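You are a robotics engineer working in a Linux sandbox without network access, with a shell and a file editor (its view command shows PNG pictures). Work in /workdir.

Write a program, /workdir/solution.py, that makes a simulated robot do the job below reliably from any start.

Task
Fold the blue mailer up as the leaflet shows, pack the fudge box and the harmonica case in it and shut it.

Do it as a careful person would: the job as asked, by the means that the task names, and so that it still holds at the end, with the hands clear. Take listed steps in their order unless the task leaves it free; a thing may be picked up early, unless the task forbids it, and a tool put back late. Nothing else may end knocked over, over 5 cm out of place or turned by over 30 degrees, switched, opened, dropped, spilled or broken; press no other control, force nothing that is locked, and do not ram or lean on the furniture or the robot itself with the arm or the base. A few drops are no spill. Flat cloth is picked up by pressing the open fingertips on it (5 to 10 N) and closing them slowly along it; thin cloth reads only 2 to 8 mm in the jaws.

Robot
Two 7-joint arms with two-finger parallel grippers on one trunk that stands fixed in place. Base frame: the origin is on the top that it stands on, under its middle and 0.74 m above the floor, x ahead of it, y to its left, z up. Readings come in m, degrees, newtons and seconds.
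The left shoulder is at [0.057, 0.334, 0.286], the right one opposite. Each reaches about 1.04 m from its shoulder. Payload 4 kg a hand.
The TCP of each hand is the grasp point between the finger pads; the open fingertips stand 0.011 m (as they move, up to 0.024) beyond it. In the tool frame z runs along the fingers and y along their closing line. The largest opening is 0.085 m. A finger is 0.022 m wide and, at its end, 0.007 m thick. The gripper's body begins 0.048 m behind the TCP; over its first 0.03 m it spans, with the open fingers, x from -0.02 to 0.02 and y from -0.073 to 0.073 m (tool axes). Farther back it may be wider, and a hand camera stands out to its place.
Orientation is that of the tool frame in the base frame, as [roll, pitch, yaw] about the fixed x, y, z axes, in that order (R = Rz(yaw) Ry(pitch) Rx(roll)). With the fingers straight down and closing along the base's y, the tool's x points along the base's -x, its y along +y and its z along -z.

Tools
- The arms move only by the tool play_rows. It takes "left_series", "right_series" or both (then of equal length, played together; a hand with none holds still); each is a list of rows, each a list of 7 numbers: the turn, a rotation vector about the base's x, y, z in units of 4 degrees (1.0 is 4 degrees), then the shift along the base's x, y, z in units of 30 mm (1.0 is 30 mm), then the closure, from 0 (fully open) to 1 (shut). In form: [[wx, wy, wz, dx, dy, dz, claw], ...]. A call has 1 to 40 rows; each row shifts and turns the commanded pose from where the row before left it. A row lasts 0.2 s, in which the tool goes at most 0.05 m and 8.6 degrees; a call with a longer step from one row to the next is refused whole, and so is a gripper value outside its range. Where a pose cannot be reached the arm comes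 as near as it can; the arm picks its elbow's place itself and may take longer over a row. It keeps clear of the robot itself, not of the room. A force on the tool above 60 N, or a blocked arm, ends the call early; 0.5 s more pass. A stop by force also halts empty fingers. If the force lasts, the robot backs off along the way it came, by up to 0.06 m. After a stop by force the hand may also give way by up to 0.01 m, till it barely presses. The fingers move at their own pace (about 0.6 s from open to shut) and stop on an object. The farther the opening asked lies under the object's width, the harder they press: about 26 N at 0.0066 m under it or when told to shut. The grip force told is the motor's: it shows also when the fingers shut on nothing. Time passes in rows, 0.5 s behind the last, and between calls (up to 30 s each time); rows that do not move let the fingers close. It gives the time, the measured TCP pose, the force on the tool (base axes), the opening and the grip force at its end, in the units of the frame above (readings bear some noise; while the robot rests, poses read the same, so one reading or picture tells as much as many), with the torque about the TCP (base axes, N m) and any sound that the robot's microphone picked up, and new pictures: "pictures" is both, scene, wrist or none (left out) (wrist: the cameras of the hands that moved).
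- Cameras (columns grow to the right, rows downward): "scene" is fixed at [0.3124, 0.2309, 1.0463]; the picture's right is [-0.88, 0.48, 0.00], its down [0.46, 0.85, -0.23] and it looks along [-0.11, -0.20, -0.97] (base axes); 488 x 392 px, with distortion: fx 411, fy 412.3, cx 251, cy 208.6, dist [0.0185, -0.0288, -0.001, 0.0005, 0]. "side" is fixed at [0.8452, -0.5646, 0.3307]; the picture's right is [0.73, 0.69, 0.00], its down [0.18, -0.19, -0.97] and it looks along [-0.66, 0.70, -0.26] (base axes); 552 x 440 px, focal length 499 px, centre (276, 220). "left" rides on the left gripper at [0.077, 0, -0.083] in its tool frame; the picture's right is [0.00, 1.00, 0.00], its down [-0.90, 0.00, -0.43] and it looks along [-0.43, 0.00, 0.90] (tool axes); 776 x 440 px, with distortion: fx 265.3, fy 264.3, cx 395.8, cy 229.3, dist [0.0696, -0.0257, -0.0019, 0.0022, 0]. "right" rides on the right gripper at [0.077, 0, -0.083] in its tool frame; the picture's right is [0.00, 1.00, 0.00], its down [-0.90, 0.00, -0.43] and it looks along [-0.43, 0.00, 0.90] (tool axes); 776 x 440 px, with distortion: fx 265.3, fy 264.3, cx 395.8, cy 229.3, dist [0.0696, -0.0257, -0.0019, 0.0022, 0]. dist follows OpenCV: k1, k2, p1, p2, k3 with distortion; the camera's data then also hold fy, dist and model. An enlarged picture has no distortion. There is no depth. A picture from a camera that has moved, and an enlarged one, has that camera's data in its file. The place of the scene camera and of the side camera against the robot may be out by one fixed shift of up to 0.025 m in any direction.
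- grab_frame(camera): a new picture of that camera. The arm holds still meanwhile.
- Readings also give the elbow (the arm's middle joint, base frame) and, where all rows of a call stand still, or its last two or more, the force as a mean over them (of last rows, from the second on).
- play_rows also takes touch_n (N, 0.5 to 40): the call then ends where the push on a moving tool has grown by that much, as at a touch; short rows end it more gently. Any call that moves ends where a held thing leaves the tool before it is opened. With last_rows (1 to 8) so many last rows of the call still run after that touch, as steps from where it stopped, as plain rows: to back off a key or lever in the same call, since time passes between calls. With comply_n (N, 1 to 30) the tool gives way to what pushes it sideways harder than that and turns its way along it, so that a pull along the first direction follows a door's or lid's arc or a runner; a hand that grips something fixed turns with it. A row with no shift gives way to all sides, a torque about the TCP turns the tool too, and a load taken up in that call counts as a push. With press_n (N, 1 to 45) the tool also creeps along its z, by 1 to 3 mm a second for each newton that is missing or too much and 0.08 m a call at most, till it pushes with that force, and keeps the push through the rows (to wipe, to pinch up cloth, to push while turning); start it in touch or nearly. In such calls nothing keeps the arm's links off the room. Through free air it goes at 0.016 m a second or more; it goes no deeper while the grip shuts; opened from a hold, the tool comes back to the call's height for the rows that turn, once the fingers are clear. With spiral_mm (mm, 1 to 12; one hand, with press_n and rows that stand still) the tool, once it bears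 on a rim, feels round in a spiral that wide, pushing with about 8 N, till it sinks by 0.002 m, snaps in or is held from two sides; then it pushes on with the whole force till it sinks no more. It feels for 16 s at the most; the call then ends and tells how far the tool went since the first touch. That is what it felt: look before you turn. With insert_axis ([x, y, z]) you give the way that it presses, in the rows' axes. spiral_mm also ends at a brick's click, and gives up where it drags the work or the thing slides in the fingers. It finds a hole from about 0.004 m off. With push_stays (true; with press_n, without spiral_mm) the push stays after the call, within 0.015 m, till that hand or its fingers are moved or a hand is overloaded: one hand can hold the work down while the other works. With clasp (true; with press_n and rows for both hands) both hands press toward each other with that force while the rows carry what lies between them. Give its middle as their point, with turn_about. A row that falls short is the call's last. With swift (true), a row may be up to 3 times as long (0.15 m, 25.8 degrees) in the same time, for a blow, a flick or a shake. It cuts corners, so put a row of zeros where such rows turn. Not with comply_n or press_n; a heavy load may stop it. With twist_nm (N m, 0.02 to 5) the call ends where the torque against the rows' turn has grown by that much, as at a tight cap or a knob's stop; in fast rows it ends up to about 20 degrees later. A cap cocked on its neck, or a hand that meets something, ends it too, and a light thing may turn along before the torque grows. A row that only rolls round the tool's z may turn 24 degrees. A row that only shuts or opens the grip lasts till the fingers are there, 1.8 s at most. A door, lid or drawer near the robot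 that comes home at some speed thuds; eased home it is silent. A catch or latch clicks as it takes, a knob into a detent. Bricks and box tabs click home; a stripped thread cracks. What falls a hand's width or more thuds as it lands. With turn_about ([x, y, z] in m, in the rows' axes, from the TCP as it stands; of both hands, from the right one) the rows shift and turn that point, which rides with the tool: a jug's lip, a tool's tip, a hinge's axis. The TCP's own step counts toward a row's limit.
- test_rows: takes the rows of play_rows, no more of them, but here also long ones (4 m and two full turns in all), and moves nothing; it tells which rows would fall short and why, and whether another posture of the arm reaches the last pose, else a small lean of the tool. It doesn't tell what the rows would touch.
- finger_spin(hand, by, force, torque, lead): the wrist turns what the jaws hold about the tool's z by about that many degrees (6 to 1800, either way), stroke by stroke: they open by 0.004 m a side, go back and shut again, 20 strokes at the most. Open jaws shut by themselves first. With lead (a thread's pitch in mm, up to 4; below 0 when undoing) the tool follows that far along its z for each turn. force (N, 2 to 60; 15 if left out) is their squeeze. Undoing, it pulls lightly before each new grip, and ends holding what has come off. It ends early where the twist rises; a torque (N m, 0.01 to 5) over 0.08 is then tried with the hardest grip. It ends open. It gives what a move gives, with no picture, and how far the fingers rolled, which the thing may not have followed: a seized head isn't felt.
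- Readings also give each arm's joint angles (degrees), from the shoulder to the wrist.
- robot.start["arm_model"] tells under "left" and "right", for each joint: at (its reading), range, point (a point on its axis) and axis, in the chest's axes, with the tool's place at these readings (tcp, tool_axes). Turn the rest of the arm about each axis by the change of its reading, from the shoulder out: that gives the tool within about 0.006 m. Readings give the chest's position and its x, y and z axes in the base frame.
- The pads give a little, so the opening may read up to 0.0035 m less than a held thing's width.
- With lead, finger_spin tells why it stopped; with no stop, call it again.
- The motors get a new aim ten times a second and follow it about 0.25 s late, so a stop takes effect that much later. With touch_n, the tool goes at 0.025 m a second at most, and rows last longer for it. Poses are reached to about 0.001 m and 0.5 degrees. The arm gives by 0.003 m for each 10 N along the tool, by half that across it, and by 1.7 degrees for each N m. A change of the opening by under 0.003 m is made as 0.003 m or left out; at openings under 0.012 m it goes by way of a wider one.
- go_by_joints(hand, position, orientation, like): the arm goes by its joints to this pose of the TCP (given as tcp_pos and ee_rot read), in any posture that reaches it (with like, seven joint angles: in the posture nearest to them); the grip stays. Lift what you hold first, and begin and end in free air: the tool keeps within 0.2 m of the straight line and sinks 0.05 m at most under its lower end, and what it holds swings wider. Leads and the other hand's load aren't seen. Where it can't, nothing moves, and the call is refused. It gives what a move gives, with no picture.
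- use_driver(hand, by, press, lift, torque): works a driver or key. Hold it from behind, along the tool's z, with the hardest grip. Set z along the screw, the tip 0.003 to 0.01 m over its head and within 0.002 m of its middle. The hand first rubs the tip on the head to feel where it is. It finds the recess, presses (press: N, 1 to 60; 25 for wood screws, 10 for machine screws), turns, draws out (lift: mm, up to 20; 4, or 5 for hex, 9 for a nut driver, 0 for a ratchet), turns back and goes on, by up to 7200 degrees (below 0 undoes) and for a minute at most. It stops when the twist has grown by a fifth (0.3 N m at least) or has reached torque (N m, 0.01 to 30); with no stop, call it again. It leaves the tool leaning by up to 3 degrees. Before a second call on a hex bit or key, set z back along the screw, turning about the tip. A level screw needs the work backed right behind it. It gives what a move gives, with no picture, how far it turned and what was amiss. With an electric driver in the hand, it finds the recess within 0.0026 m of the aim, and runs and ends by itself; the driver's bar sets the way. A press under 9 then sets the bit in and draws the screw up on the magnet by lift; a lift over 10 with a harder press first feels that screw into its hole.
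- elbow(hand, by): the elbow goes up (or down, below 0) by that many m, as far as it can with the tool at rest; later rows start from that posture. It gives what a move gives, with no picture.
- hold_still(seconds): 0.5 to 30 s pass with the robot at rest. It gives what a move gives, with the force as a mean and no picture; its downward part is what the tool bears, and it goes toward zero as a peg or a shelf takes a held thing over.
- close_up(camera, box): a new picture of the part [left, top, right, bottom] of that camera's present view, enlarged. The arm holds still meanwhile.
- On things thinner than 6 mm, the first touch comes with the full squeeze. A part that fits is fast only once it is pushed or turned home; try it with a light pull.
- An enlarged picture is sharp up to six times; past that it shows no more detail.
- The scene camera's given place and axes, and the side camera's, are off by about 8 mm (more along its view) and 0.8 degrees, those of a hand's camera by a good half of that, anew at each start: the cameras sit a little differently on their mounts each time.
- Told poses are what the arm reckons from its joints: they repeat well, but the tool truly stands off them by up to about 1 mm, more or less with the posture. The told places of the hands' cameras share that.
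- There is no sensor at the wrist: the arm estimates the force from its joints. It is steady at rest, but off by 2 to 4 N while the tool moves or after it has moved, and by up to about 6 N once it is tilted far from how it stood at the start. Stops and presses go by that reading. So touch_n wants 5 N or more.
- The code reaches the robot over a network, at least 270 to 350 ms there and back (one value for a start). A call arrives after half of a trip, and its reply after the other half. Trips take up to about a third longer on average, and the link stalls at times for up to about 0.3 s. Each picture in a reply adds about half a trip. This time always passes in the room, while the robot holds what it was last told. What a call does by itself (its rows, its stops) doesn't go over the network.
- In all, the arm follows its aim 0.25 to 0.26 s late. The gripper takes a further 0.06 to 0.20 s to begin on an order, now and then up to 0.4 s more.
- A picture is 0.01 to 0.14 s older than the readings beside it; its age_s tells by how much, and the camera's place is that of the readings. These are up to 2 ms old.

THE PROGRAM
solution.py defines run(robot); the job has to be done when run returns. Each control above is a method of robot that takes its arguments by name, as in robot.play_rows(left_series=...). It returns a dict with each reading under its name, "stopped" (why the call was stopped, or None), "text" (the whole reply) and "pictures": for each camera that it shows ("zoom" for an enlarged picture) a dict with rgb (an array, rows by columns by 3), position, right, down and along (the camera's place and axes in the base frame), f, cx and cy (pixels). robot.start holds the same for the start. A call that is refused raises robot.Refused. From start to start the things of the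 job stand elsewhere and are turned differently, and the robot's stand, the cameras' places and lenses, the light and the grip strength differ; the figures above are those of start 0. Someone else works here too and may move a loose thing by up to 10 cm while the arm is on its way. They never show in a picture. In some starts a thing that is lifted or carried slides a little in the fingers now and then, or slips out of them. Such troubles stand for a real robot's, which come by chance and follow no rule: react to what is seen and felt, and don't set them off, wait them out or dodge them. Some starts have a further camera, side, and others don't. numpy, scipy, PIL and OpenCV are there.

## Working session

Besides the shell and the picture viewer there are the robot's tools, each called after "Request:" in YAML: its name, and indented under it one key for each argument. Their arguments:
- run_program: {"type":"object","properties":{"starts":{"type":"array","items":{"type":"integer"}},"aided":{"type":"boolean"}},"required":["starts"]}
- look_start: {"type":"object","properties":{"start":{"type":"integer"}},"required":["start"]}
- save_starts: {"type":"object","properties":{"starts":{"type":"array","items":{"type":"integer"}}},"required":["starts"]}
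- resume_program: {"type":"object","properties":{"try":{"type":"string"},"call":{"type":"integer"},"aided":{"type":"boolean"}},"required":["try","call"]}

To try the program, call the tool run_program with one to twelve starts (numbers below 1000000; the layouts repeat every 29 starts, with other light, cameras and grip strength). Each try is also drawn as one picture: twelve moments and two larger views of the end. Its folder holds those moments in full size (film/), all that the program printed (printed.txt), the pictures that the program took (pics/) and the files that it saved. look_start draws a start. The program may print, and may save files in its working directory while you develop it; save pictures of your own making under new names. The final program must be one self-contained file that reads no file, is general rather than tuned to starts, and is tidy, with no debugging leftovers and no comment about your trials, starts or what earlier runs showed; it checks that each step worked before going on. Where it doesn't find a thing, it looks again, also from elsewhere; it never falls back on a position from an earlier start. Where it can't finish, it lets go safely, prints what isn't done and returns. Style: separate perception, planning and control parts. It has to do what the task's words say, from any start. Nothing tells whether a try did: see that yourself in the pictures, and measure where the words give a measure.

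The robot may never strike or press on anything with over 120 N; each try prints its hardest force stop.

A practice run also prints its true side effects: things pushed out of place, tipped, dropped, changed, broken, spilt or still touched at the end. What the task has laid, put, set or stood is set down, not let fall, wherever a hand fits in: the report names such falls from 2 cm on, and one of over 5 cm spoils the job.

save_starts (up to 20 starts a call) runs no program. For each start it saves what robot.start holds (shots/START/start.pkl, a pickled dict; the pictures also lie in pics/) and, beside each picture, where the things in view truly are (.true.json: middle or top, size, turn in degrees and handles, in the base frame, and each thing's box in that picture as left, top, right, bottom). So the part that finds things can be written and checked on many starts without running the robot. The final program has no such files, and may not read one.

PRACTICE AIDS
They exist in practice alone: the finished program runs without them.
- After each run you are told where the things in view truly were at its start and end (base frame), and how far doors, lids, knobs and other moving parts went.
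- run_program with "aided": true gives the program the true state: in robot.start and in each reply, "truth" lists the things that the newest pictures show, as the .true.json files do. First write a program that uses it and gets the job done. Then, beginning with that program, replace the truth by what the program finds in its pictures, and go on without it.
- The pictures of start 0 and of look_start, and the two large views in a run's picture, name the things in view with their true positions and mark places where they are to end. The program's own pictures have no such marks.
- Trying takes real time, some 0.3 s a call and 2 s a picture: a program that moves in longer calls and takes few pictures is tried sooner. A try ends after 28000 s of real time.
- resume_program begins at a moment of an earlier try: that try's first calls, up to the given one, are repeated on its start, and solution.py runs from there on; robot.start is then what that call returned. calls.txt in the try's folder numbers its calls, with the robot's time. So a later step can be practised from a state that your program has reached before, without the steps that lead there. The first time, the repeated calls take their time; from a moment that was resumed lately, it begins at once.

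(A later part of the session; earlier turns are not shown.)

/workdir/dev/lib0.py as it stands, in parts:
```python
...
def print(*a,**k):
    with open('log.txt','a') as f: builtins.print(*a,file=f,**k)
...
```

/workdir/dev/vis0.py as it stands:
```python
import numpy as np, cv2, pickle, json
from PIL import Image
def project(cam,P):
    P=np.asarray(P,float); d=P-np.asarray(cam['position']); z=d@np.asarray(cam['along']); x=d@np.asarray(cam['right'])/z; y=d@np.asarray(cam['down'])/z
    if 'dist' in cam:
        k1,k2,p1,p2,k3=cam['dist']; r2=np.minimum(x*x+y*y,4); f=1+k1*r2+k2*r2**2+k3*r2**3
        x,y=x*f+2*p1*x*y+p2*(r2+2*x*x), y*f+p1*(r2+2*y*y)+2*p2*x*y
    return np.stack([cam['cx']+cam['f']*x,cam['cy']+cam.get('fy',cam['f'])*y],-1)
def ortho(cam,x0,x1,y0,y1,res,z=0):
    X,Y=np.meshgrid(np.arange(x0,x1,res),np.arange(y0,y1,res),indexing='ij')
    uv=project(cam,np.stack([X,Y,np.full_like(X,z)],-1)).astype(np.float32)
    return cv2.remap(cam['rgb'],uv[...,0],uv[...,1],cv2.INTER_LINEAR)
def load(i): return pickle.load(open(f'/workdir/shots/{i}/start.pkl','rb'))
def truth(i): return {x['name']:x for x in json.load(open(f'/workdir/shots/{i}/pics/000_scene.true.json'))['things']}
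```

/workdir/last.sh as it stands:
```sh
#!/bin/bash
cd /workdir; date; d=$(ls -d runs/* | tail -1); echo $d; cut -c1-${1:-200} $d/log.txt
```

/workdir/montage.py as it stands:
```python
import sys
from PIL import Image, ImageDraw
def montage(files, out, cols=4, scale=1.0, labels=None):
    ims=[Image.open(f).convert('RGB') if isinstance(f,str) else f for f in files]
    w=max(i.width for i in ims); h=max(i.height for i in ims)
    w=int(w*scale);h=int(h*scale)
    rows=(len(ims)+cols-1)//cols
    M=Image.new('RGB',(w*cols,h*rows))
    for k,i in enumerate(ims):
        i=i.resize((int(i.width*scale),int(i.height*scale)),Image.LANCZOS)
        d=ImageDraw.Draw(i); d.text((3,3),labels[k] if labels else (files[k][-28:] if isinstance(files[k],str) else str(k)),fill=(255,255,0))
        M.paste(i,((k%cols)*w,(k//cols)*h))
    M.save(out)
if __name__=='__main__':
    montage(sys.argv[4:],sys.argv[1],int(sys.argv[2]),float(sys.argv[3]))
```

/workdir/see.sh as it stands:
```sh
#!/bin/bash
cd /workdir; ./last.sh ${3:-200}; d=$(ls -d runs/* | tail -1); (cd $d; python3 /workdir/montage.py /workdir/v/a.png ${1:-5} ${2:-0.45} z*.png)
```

```bash
cd /workdir && ./see.sh 4 0.55
```

```text
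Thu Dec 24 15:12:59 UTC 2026
runs/045_start12
aims restored
start t=455 M=262,9,2/89/0 LFE=90 LIW=96 LLW=100 LOW=90 LWT=84 lid=-18 RFE=90 RIW=90 RLW=100 ROW=90 RWT=89 TF=59 l[1,-2,0] r[0,0,-1]
steady t=459 M=262,9,2/89/0 BW=89 FW=90 l[3,2,20] r[-1,0,-1]
behind t=464 M=262,9,2/89/0 lid=-20 TF=66 l[3,2,19] r[2,1,1]
45 t=469 M=262,9,2/89/0 lid=49 TF=59 l[3,2,18] r[2,1,0]
folded t=472 M=262,9,2/89/0 lid=51 TF=113 l[3,2,18] r[4,2,1]
entered t=474 M=262,9,2/89/0 lid=65 TF=115 l[3,3,18] r[-1,4,4]
shut t=481 M=263,8,2/89/0 lid=91 TF=89 l[3,4,16] r[1,0,1]
let go t=483 M=263,8,2/89/0 BW=91 l[3,4,16] r[2,2,-2]
end t=490 M=263,8,2/89/0 FW=89 LFE=90 LIW=96 LLW=100 LWT=83 lid=91 RFE=90 RIW=90 RLW=100 ROW=90 RWT=89 TF=89 l[3,-1,0] r[2,2,-2]
== done shut calls 19
```

View /workdir/v/a.png

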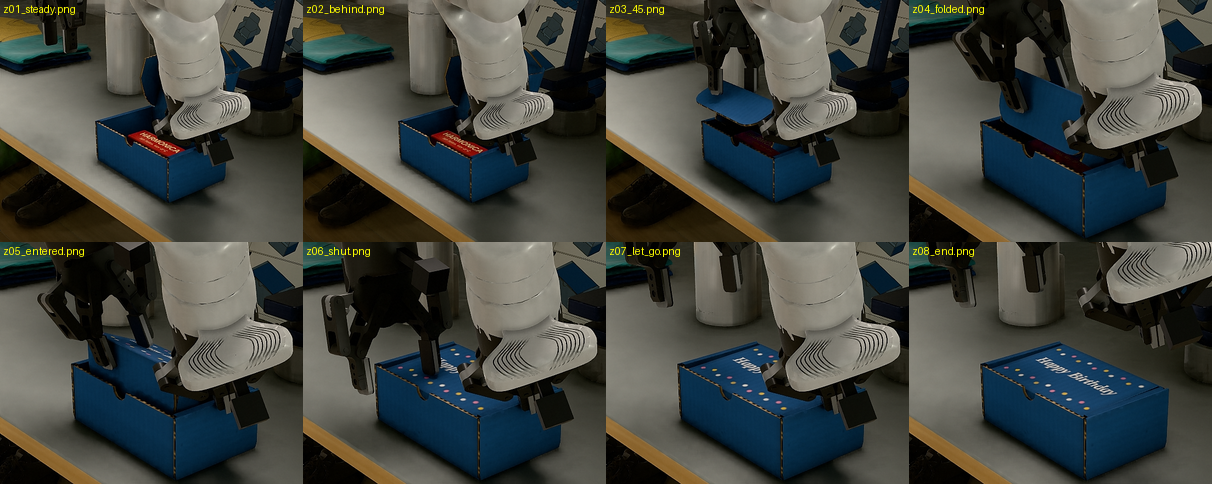

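```bash
cd /workdir && cp dev/s2.py dev/s2_v1.py && python3 - <<'E'
import sys; sys.path.insert(0,'dev')
from vis0 import *
from montage import montage
ims=[]
for n in range(29):
    s=load(n); im=ortho(s['pictures']['scene'],-0.2,0.5,-0.7,0.7,0.0036)[::-1,::-1].copy()
    im=np.clip(im*(110/np.median(im[im.sum(2)>0].mean(1)))**0.7,0,255).astype(np.uint8)
    ims.append(Image.fromarray(im))
montage(ims[:15],'v/a.png',3,1.0,[str(i) for i in range(15)]); montage(ims[15:],'v/b.png',3,1.0,[str(i) for i in range(15,29)])
for n in range(0,32,3):
    c=load(n)['pictures']['scene']; print(n,np.round(c['position'],2),np.round(c['along'],2),c['rgb'].shape,round(c['f']),'| wrist',load(n)['pictures']['left']['rgb'].shape,round(load(n)['pictures']['left']['f']))
print(load(0)['pictures']['left'].keys())
E
```

```text
0 [0.31 0.23 1.05] [-0.11 -0.2  -0.97] (392, 488, 3) 411 | wrist (440, 776, 3) 265
3 [ 0.47 -0.13  1.35] [-0.25  0.05 -0.97] (392, 488, 3) 550 | wrist (440, 776, 3) 265
6 [0.36 0.32 1.06] [-0.21 -0.08 -0.98] (392, 488, 3) 337 | wrist (440, 776, 3) 265
9 [0.36 0.25 1.01] [-0.15 -0.12 -0.98] (392, 488, 3) 350 | wrist (440, 776, 3) 265
12 [ 0.34 -0.12  1.05] [-0.09  0.05 -0.99] (392, 488, 3) 380 | wrist (440, 776, 3) 265
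15 [ 0.41 -0.31  1.06] [-0.26  0.17 -0.95] (392, 488, 3) 438 | wrist (440, 776, 3) 265
18 [0.37 0.37 1.06] [-0.16 -0.22 -0.96] (392, 488, 3) 380 | wrist (440, 776, 3) 265
21 [0.39 0.08 1.01] [-0.37 -0.03 -0.93] (392, 488, 3) 465 | wrist (440, 776, 3) 265
24 [ 0.48 -0.05  1.36] [-0.15 -0.04 -0.99] (392, 488, 3) 512 | wrist (440, 776, 3) 265
27 [0.45 0.02 1.05] [-0.21  0.04 -0.98] (392, 488, 3) 406 | wrist (440, 776, 3) 265
30 [0.44 0.33 1.02] [-0.2  -0.17 -0.97] (392, 488, 3) 363 | wrist (440, 776, 3) 265
dict_keys(['position', 'right', 'down', 'along', 'f', 'cx', 'cy', 'fy', 'dist', 'model', 'age_s', 'rgb'])
```

View /workdir/v/a.png

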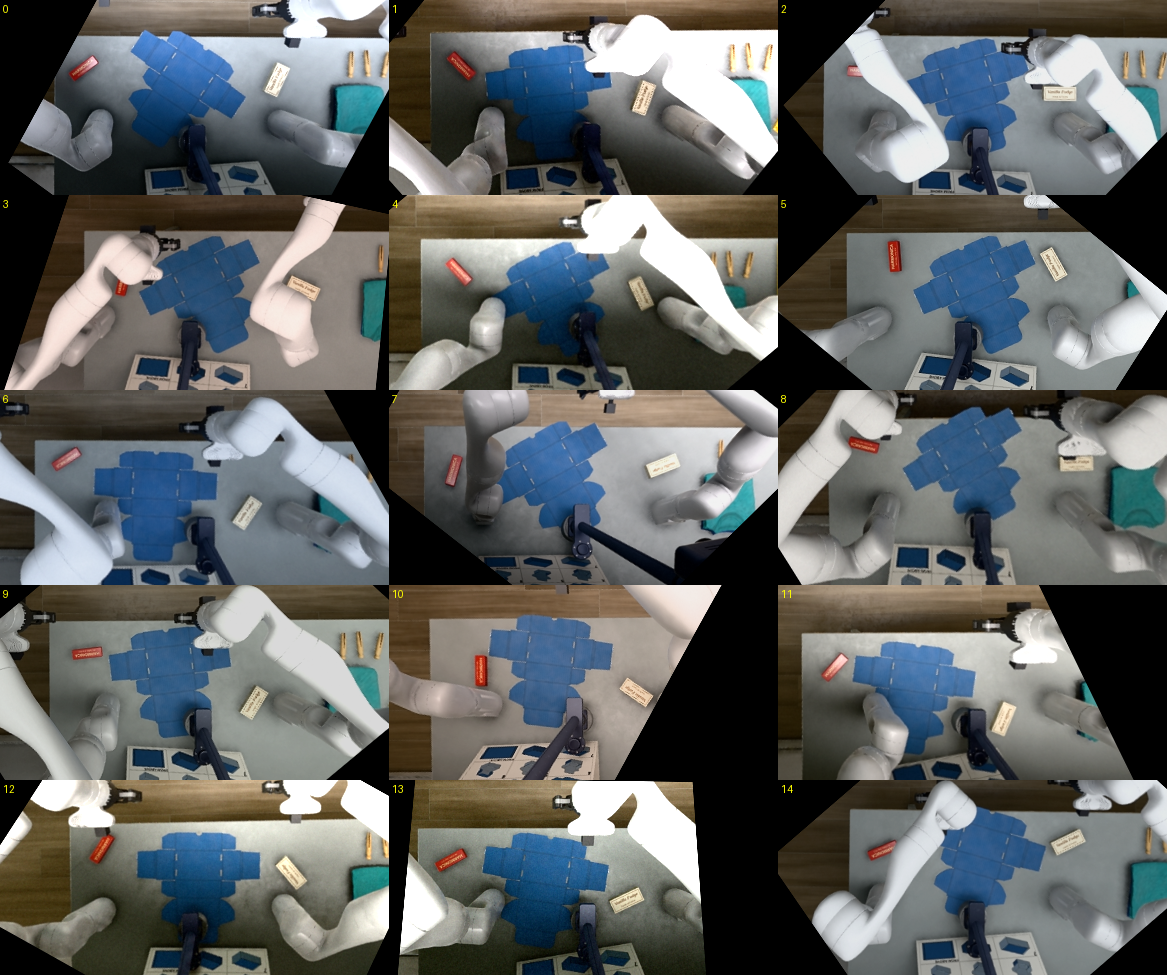

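View /workdir/v/b.png

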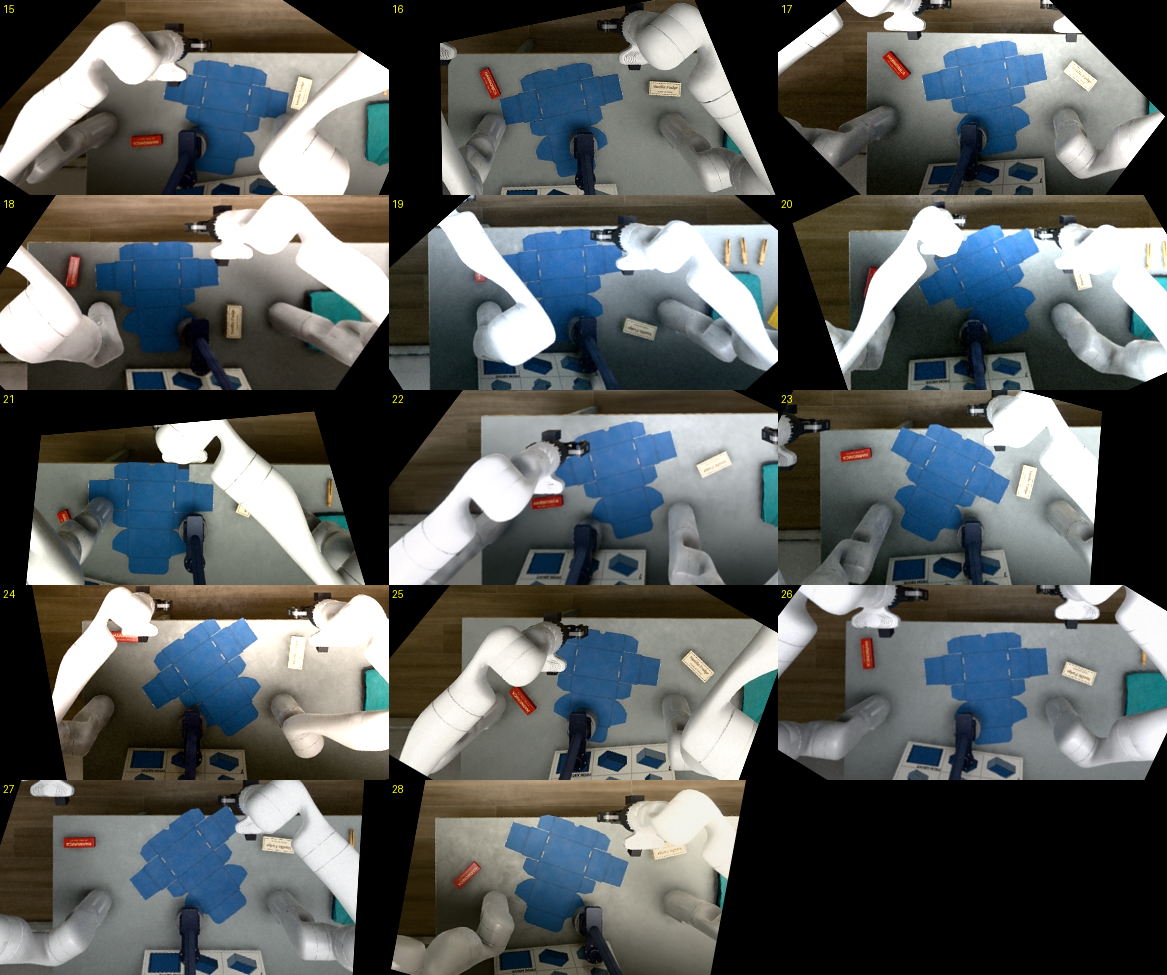

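```bash
cd /workdir && python3 - <<'E'
import sys; sys.path.insert(0,'dev')
from vis0 import *
from montage import montage
for n in range(29):
    s=load(n); print(n,*[np.round(s[h+'_joint angles']).astype(int).tolist() for h in ('left','right')],np.round(s['left_tcp_pos'],2),np.round(s['right_tcp_pos'],2),np.round(s['left_ee_rot'])[2],np.round(s['right_ee_rot'])[2])
V=pickle.load(open('runs/022_start27/views.pkl','rb')); print(type(V),len(V))
V=list(V.values()) if isinstance(V,dict) else V
print(type(V[0]), V[0].keys() if isinstance(V[0],dict) else [type(x) for x in V[0]])
E
grep -n "views" runs/022_start27/solution.py | head; tail -22 runs/022_start27/solution.py
```

```text
0 [-33, 38, -71, 81, 35, 86, 144] [-9, 21, -44, 96, 15, 69, 141] [0.52 0.29 0.3 ] [ 0.43 -0.17  0.26] 180.0 -180.0
1 [-22, 15, 22, 84, -6, 83, -137] [50, 28, -1, 81, 1, 70, 129] [0.39 0.58 0.34] [0.37 0.06 0.24] 180.0 -180.0
2 [39, 24, 63, 101, -23, 69, -150] [29, 13, -13, 87, 3, 80, 138] [0.46 0.37 0.25] [ 0.37 -0.08  0.33] -180.0 180.0
3 [26, 14, -18, 87, 4, 80, 136] [26, 33, 53, 84, -26, 77, -152] [0.37 0.07 0.33] [ 0.54 -0.37  0.25] -180.0 -180.0
4 [-87, 24, 4, 85, -2, 71, -89] [52, 26, 1, 73, 0, 81, 129] [0.06 0.8  0.26] [0.37 0.06 0.3 ] -180.0 180.0
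5 [-5, 32, -41, 81, 21, 75, 142] [-29, 33, -62, 92, 30, 73, 141] [0.52 0.16 0.25] [ 0.48 -0.25  0.25] 180.0 -180.0
6 [-18, 18, 25, 80, -8, 84, -136] [50, 28, -1, 80, 1, 72, 128] [0.41 0.59 0.34] [0.37 0.06 0.25] -180.0 -180.0
7 [8, 13, 34, 96, -8, 73, -152] [45, 22, -1, 88, 0, 70, 134] [0.43 0.46 0.29] [ 0.38 -0.01  0.26] 180.0 180.0
8 [-38, 36, -74, 96, 36, 76, 138] [6, 20, -32, 79, 11, 84, 142] [0.47 0.28 0.25] [ 0.44 -0.12  0.34] 180.0 180.0
9 [-5, 7, 27, 96, -3, 78, -147] [50, 28, -1, 83, 0, 69, 130] [0.37 0.5  0.33] [0.37 0.05 0.24] 180.0 -180.0
10 [9, 11, 36, 90, -7, 80, -152] [39, 18, -6, 86, 2, 76, 135] [0.42 0.46 0.34] [ 0.37 -0.03  0.3 ] -180.0 -180.0
11 [-76, 23, 21, 80, -8, 78, -83] [52, 27, 0, 67, 0, 86, 128] [0.06 0.8  0.3 ] [0.37 0.06 0.33] -180.0 180.0
12 [-2, 18, -37, 89, 11, 76, 144] [-44, 44, -87, 99, 44, 82, 130] [0.43 0.16 0.3 ] [ 0.45 -0.3   0.24] 180.0 180.0
13 [4, 19, 43, 82, -13, 84, -141] [52, 24, 4, 69, -2, 86, 132] [0.45 0.52 0.34] [0.37 0.05 0.34] 180.0 -180.0
14 [-6, 23, -45, 93, 17, 71, 137] [-24, 32, -60, 89, 29, 75, 141] [0.44 0.15 0.26] [ 0.49 -0.23  0.26] -180.0 180.0
15 [54, 27, 5, 77, -2, 76, 131] [-2, 23, 39, 80, -14, 82, -139] [ 0.37 -0.06  0.28] [ 0.47 -0.54  0.32] -180.0 180.0
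16 [42, 21, 64, 96, -20, 76, -154] [18, 24, -23, 78, 9, 80, 140] [0.46 0.36 0.29] [ 0.45 -0.08  0.31] -180.0 180.0
17 [12, 28, -30, 88, 14, 68, 135] [-46, 42, -88, 98, 43, 83, 132] [0.45 0.08 0.23] [ 0.45 -0.3   0.26] -180.0 180.0
18 [-30, 29, 13, 81, -7, 70, -136] [49, 26, 0, 83, 0, 71, 131] [0.45 0.64 0.24] [0.37 0.04 0.25] 180.0 -180.0
19 [10, 23, 39, 92, -15, 70, -149] [48, 20, 3, 80, -1, 80, 135] [0.48 0.45 0.25] [ 0.38 -0.    0.32] 180.0 -180.0
20 [1, 24, -42, 84, 16, 78, 136] [-35, 21, -71, 100, 21, 74, 140] [0.44 0.11 0.3 ] [ 0.4  -0.22  0.29] 180.0 180.0
21 [39, 20, 77, 102, -21, 74, -136] [51, 26, 1, 76, -1, 78, 130] [0.41 0.45 0.28] [0.37 0.05 0.29] 180.0 180.0
22 [44, 24, -4, 88, 2, 69, 132] [-15, 18, 26, 84, -8, 80, -138] [ 0.38 -0.    0.25] [ 0.42 -0.57  0.32] 180.0 180.0
23 [14, 13, 40, 97, -9, 73, -152] [26, 28, -16, 79, 7, 74, 138] [0.43 0.45 0.29] [ 0.46 -0.04  0.26] 180.0 -180.0
24 [7, 23, -31, 90, 12, 71, 140] [120, -40, 77, 96, 39, 94, 137] [0.44 0.12 0.26] [ 0.43 -0.34  0.33] 180.0 -180.0
25 [51, 22, 8, 88, -3, 70, 137] [1, 31, 39, 81, -19, 75, -141] [0.38 0.   0.26] [ 0.52 -0.52  0.25] -180.0 -180.0
26 [7, 20, -30, 79, 10, 84, 143] [-41, 36, -83, 88, 36, 87, 138] [0.44 0.12 0.34] [ 0.47 -0.28  0.31] -180.0 180.0
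27 [-31, 33, -56, 84, 28, 78, 153] [-1, 22, -38, 94, 14, 68, 140] [0.52 0.31 0.27] [ 0.44 -0.15  0.25] 180.0 180.0
28 [-66, 24, 18, 83, -8, 74, -95] [42, 20, -3, 86, 1, 75, 134] [0.16 0.79 0.27] [ 0.38 -0.02  0.29] -180.0 180.0
<class 'tuple'> 2
<class 'list'> [<class 'tuple'>, <class 'tuple'>, <class 'tuple'>, <class 'tuple'>, <class 'tuple'>, <class 'tuple'>]
95:    pickle.dump((out,robot.start['arm_model']),open('views.pkl','wb')); print('real',time.time()-t0, time.strftime('%H:%M:%S'))
TIP=0.024
def tcp(tip,R,off=(0,0,0)): return np.asarray(tip)-R@(A(0,0,TIP)+np.asarray(off))
import builtins
def print(*a,**k):
    with open('log.txt','a') as f: builtins.print(*a,file=f,**k)
sd=lambda a:np.sin(np.radians(a)); cd=lambda a:np.cos(np.radians(a))
def tipz(w): return -0.033+np.sqrt(0.0575**2-(w/2-0.0055)**2)
import pickle,time
def run(robot):
    b=Bot(robot); b.show('start'); t0=time.time()
    o,R=b.M(); W=lambda x,y,z:o+R@A(x,y,z)
    out=[]
    def snap(h):
        r=robot.grab_frame(camera=h); b.note(r); out.append((h,r['pictures'][h],b.pose(h),r.get('truth')))
    L=frame(A(-0.15,0,-1),A(-1,0,0))
    b.go(left=[(A(0.40,0.25,0.30),)],right=[(A(0.40,-0.25,0.30),)])
    for h,sg in (('left',1),('right',-1)):
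        b.go(**{h:[(A(0.25,sg*0.1,0.25),frame(A(0.1,0,-1),A(-1,0,0)))]}); snap(h); b.st(h)
        b.go(**{h:[(A(0.25,sg*0.1,0.2),frame(A(0,0,-1),A(0,-sg,0)))]}); snap(h); b.st(h)
        b.go(**{h:[(A(0.28,sg*0.06,0.15),frame(A(0,0,-1),A(1,0,0)))]}); snap(h); b.st(h)
        b.go(**{h:[(A(0.40,sg*0.25,0.30),)]})
    pickle.dump((out,robot.start['arm_model']),open('views.pkl','wb')); print('real',time.time()-t0, time.strftime('%H:%M:%S'))
```

```bash
cd /workdir && python3 - <<'E'
import sys; sys.path.insert(0,'dev')
from vis0 import *
from montage import montage
ims=[]
for n in (27,21):
    V=pickle.load(open(f'runs/022_start{n}/views.pkl','rb'))[0]
    ims+=[Image.fromarray(v[1]['rgb']) for v in V]
montage(ims,'v/a.png',3,0.55)
E
sed -n 1,12p runs/022_start10/log.txt | cut -c1-250
```

```text
[0] start t=0 M=[257, 104, 2] 83/0    l p=[423.8, 462.2, 335.2] F=[0.0, 0.0, 0.0] | r p=[374.8, -32.0, 302.9] F=[0.0, 0.0, 0.0]
   left p=[0.2489, 0.0997, 0.2497] r=[179.8, 5.9, -179.9] F=[0.7, 2.1, -0.6] T=[-0.18, 0.13, 0.03] op=0.0851 g=0.0 q=[101.1, 73.0, 140.0, 119.1, -49.0, 115.0, -143.3] 
   TXT left hand out of reach, approached as far as the arm can: row 6 (row 6: joint 6, 7 at its end (1 is at the shoulder); short by 0.004 m and 7.0 degrees)
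   left p=[0.2504, 0.1018, 0.2296] r=[-179.0, 3.5, -144.6] F=[-0.5, 0.3, -0.1] T=[-0.05, -0.06, 0.02] op=0.0851 g=0.1 q=[97.6, 76.3, 138.7, 120.1, -49.9, 117.5, -175.4] 
   TXT left hand out of reach, approached as far as the arm can: row 1 (row 1: joint 6, 7 at its end (1 is at the shoulder); short by 0.006 m and 7.0 degrees)
   left p=[0.2501, 0.1032, 0.2297] r=[-178.6, 3.6, -144.3] F=[-0.3, 0.8, -0.5] T=[-0.05, -0.05, -0.02] op=0.0851 g=0.1 q=[97.7, 76.3, 139.0, 120.4, -49.8, 117.3, -175.4] 
   right p=[0.2505, -0.1, 0.2498] r=[-180.0, 5.8, 179.8] F=[2.4, 0.3, 0.1] T=[-0.17, 0.51, -0.25] op=0.0851 g=0.2 q=[37.4, 0.9, -17.8, 117.4, 5.9, 58.6, 121.7] 
   right p=[0.2511, -0.0997, 0.1995] r=[180.0, -0.2, 89.8] F=[0.6, 0.9, 0.2] T=[-0.37, 0.02, -0.1] op=0.0851 g=0.0 q=[39.3, 7.5, -11.9, 120.9, 1.8, 51.7, 37.6] 
   right p=[0.2804, -0.0605, 0.1487] r=[180.0, 0.3, 0.2] F=[0.6, -1.1, 1.3] T=[-0.02, 0.1, -0.13] op=0.0851 g=0.1 q=[54.5, 18.2, 5.3, 118.2, -2.7, 44.0, -47.3] 
real 33.76620554924011 11:37:24
```

View /workdir/v/a.png

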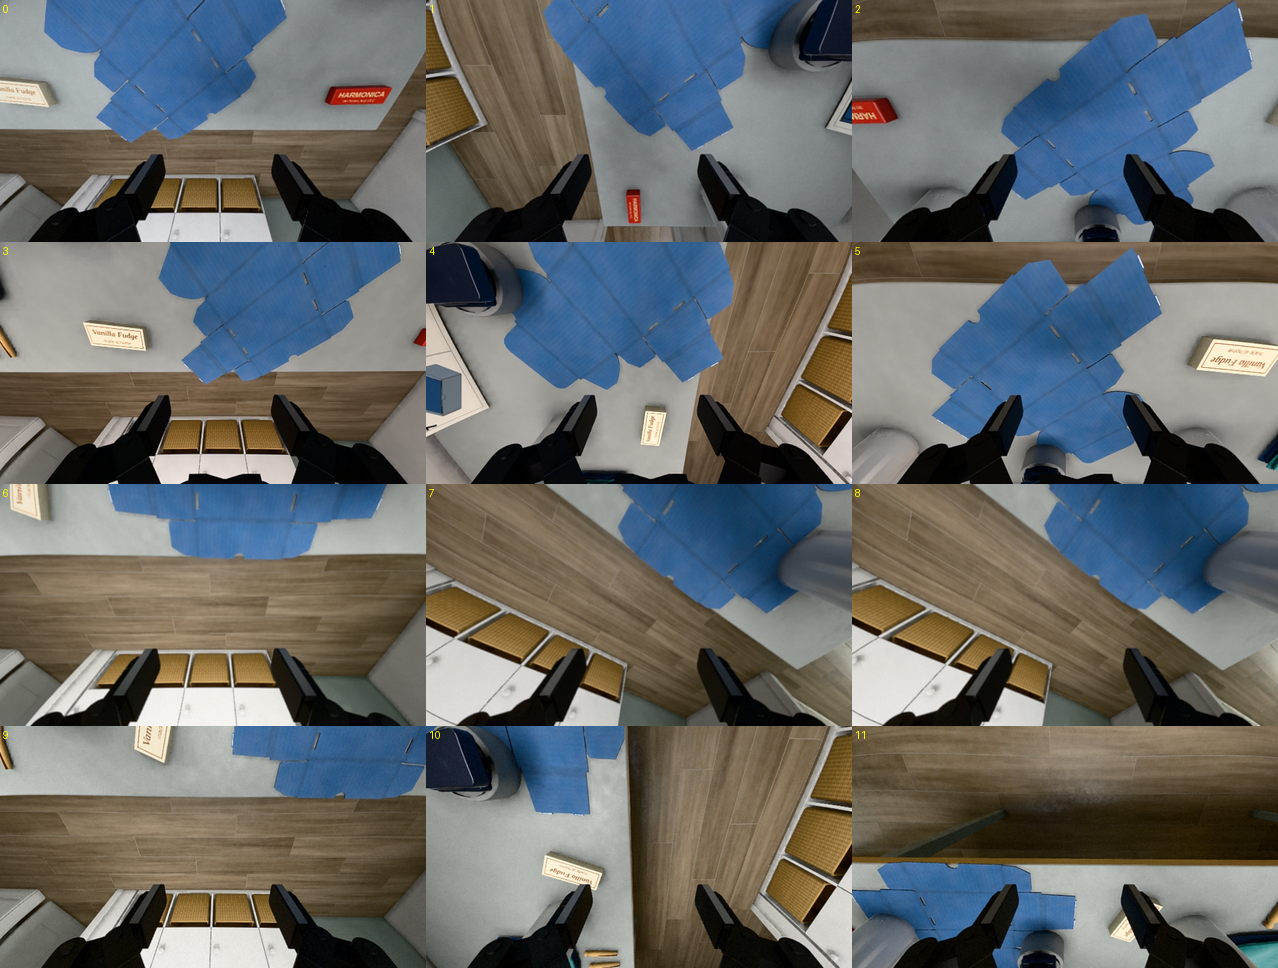

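```bash
cd /workdir && grep -l -i "drag" runs/*/log.txt runs/*/printed.txt dev/*.py 2>/dev/null | head; for f in $(grep -l -i "drag" runs/*/log.txt runs/*/printed.txt 2>/dev/null | head -3); do echo $f; grep -i -B2 -A4 "drag" $f | cut -c1-230 | head -30; done
```

```text
runs/026_start12/log.txt
runs/004_start12/printed.txt
runs/005_start10/printed.txt
dev/e1.py
dev/e2.py
runs/026_start12/log.txt
== done park calls 4
press t=9 M=217,-21,2/88/0  l[1,-1,0] r[-2,1,11]
dragged t=12 M=248,7,2/96/0  l[1,-1,0] r[-3,-2,11]
up t=13 M=248,7,2/96/0  l[1,-1,0] r[-1,2,-2]
press t=16 M=248,7,2/96/0  l[1,-1,0] r[-1,-1,20]
dragged t=18 M=258,1,2/94/0  l[1,-1,0] r[-5,6,13]
   STOP stopped in row 1 (right hand): the held thing left the tool; the commanded pose is now the
up t=20 M=258,0,2/94/0  l[1,-1,0] r[0,2,-1]
== done dragtest calls 16
hold t=25 M=258,0,2/94/0  l[1,0,1] r[-2,-1,21]
   q [[41, 38, 5, 111, -12, 36, -121], [49, 40, -20, 121, 33, 24, -92]]
edge t=28 M=258,0,2/94/0  l[16,1,-5] r[-1,-1,21]
45 t=32 M=256,0,2/94/0  l[0,-1,-2] r[-2,-1,21]
runs/004_start12/printed.txt
   left p=[0.2163, -0.0209, 0.0269] r=[-179.9, -0.1, -179.9] F=[-0.4, 0.0, 5.1] T=[0.09, -0.07, -0.22] op=0.0 g=25.2 q=[46.5, 40.8, -27.3, 117.7, 36.6, 30.0, 79.4] stop=None
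   left p=[0.2256, -0.0212, 0.0266] r=[-179.8, -0.2, 180.0] F=[-3.3, -1.3, 5.2] T=[0.11, -0.25, -0.15] op=0.0 g=24.9 q=[44.9, 41.1, -27.7, 116.9, 36.6, 30.4, 80.9] stop=None
[7] drag1 t=14.6 M=[0.221, -0.021, 0.002] yaw=88.0 tilt=0 
   left p=[0.2461, -0.0208, 0.0266] r=[180.0, -0.2, 180.0] F=[-2.9, 1.0, 6.3] T=[0.02, 0.01, 0.1] op=0.0 g=25.0 q=[42.0, 42.0, -28.4, 115.1, 36.6, 32.0, 83.8] stop=None
[8] drag2 t=16.8 M=[0.231, -0.021, 0.002] yaw=88.0 tilt=0 
   left p=[0.2472, 0.0279, 0.0268] r=[-179.8, 0.0, -179.9] F=[-0.8, -3.8, 4.4] T=[0.28, -0.02, -0.07] op=0.0 g=24.9 q=[38.5, 38.8, -26.9, 123.2, 39.3, 26.3, 83.7] stop=None
[9] drag3 t=20.2 M=[0.232, -0.002, 0.002] yaw=90.0 tilt=0 
   left p=[0.2463, 0.03, 0.1241] r=[-179.9, 0.0, -179.9] F=[0.5, -1.1, -1.4] T=[0.17, -0.13, -0.29] op=0.0 g=25.7 q=[27.3, 27.7, -41.2, 118.3, 26.5, 43.2, 94.9] stop=None
[11] up t=22.4 M=[0.232, -0.001, 0.002] yaw=90.0 tilt=0 
runs/005_start10/printed.txt
   left p=[0.2601, 0.1235, 0.0272] r=[-179.7, 0.1, 173.1] F=[-1.1, 0.4, 5.6] T=[0.09, 0.07, 0.12] op=0.0 g=24.6 q=[91.8, 51.7, 70.2, 138.0, -73.9, 50.4, -139.5] stop=None
   left p=[0.2597, 0.1429, 0.0272] r=[-179.8, -0.1, 173.0] F=[0.3, -3.2, 5.6] T=[0.25, 0.07, 0.06] op=0.0 g=24.9 q=[89.0, 51.0, 70.4, 140.2, -74.7, 49.6, -134.4] stop=None
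[4] drag t=11.7 M=[0.257, 0.112, 0.002] yaw=83.0 tilt=0 
   left p=[0.2597, 0.1429, 0.027] r=[-179.8, -0.1, 173.0] F=[-1.6, -2.5, 12.5] T=[0.26, 0.09, 0.06] op=0.0 g=24.2 q=[88.9, 51.0, 70.3, 140.2, -74.6, 49.6, -134.5] stop=None
   left p=[0.2599, 0.1258, 0.0273] r=[179.6, -0.1, 173.2] F=[-2.1, 6.2, 13.6] T=[-0.09, -0.07, 0.06] op=0.0 g=25.2 q=[91.8, 51.7, 70.0, 137.7, -72.9, 50.1, -140.6] stop=None
[6] drag t=15.4 M=[0.258, 0.103, 0.002] yaw=83.0 tilt=0 
   left p=[0.26, 0.1259, 0.0271] r=[179.7, -0.1, 173.2] F=[-3.5, 6.1, 22.9] T=[-0.08, -0.04, 0.03] op=0.0 g=24.8 q=[91.5, 51.6, 69.9, 137.8, -73.1, 50.1, -140.3] stop=None
   left p=[0.2608, 0.1397, 0.0269] r=[-179.3, 0.0, 172.9] F=[-1.2, -7.6, 19.0] T=[0.03, -0.09, 0.11] op=0.0 g=24.9 q=[88.7, 50.7, 69.7, 140.1, -75.2, 49.3, -134.3] stop=None
[8] drag t=19.2 M=[0.258, 0.11, 0.002] yaw=83.0 tilt=0 
   left p=[0.2608, 0.1398, 0.0268] r=[-179.3, 0.1, 172.9] F=[-1.1, -7.7, 19.1] T=[0.01, -0.11, 0.11] op=0.0 g=24.7 q=[88.7, 50.7, 69.7, 140.1, -75.3, 49.3, -134.2] stop=None
   left p=[0.2604, 0.1276, 0.027] r=[179.3, -0.1, 173.3] F=[-3.3, 10.2, 22.4] T=[0.08, -0.15, 0.05] op=0.0 g=25.2 q=[91.7, 51.9, 70.3, 137.7, -72.8, 50.3, -140.5] stop=None
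[10] drag t=22.9 M=[0.258, 0.104, 0.002] yaw=83.0 tilt=0 
   right p=[0.2301, -0.1454, 0.0919] r=[168.9, -0.1, 173.1] F=[2.3, -0.1, 1.0] T=[-0.3, 0.26, 0.01] op=0.0 g=26.4 q=[-17.1, 47.6, -86.1, 145.2, 73.8, 45.6, 49.0] stop=None
   right p=[0.2331, -0.1461, 0.1708] r=[168.9, -0.1, 173.1] F=[2.4, 0.7, -1.4] T=[-0.36, 0.42, -0.01] op=0.0 g=25.8 q=[-29.2, 45.9, -107.4, 136.7, 52.2, 58.9, 64.6] stop=None
   right p=[0.2358, -0.1163, 0.1711] r=[168.9, 0.0, 173.1] F=[1.1, -0.5, 1.5] T=[-0.33, 0.05, 0.0] op=0.0 g=25.8 q=[-22.3, 44.3, -102.6, 133.6, 53.0, 57.4, 62.8] stop=None
[14] edge t=34.3 M=[0.258, 0.104, 0.002] yaw=83.0 tilt=0 
```

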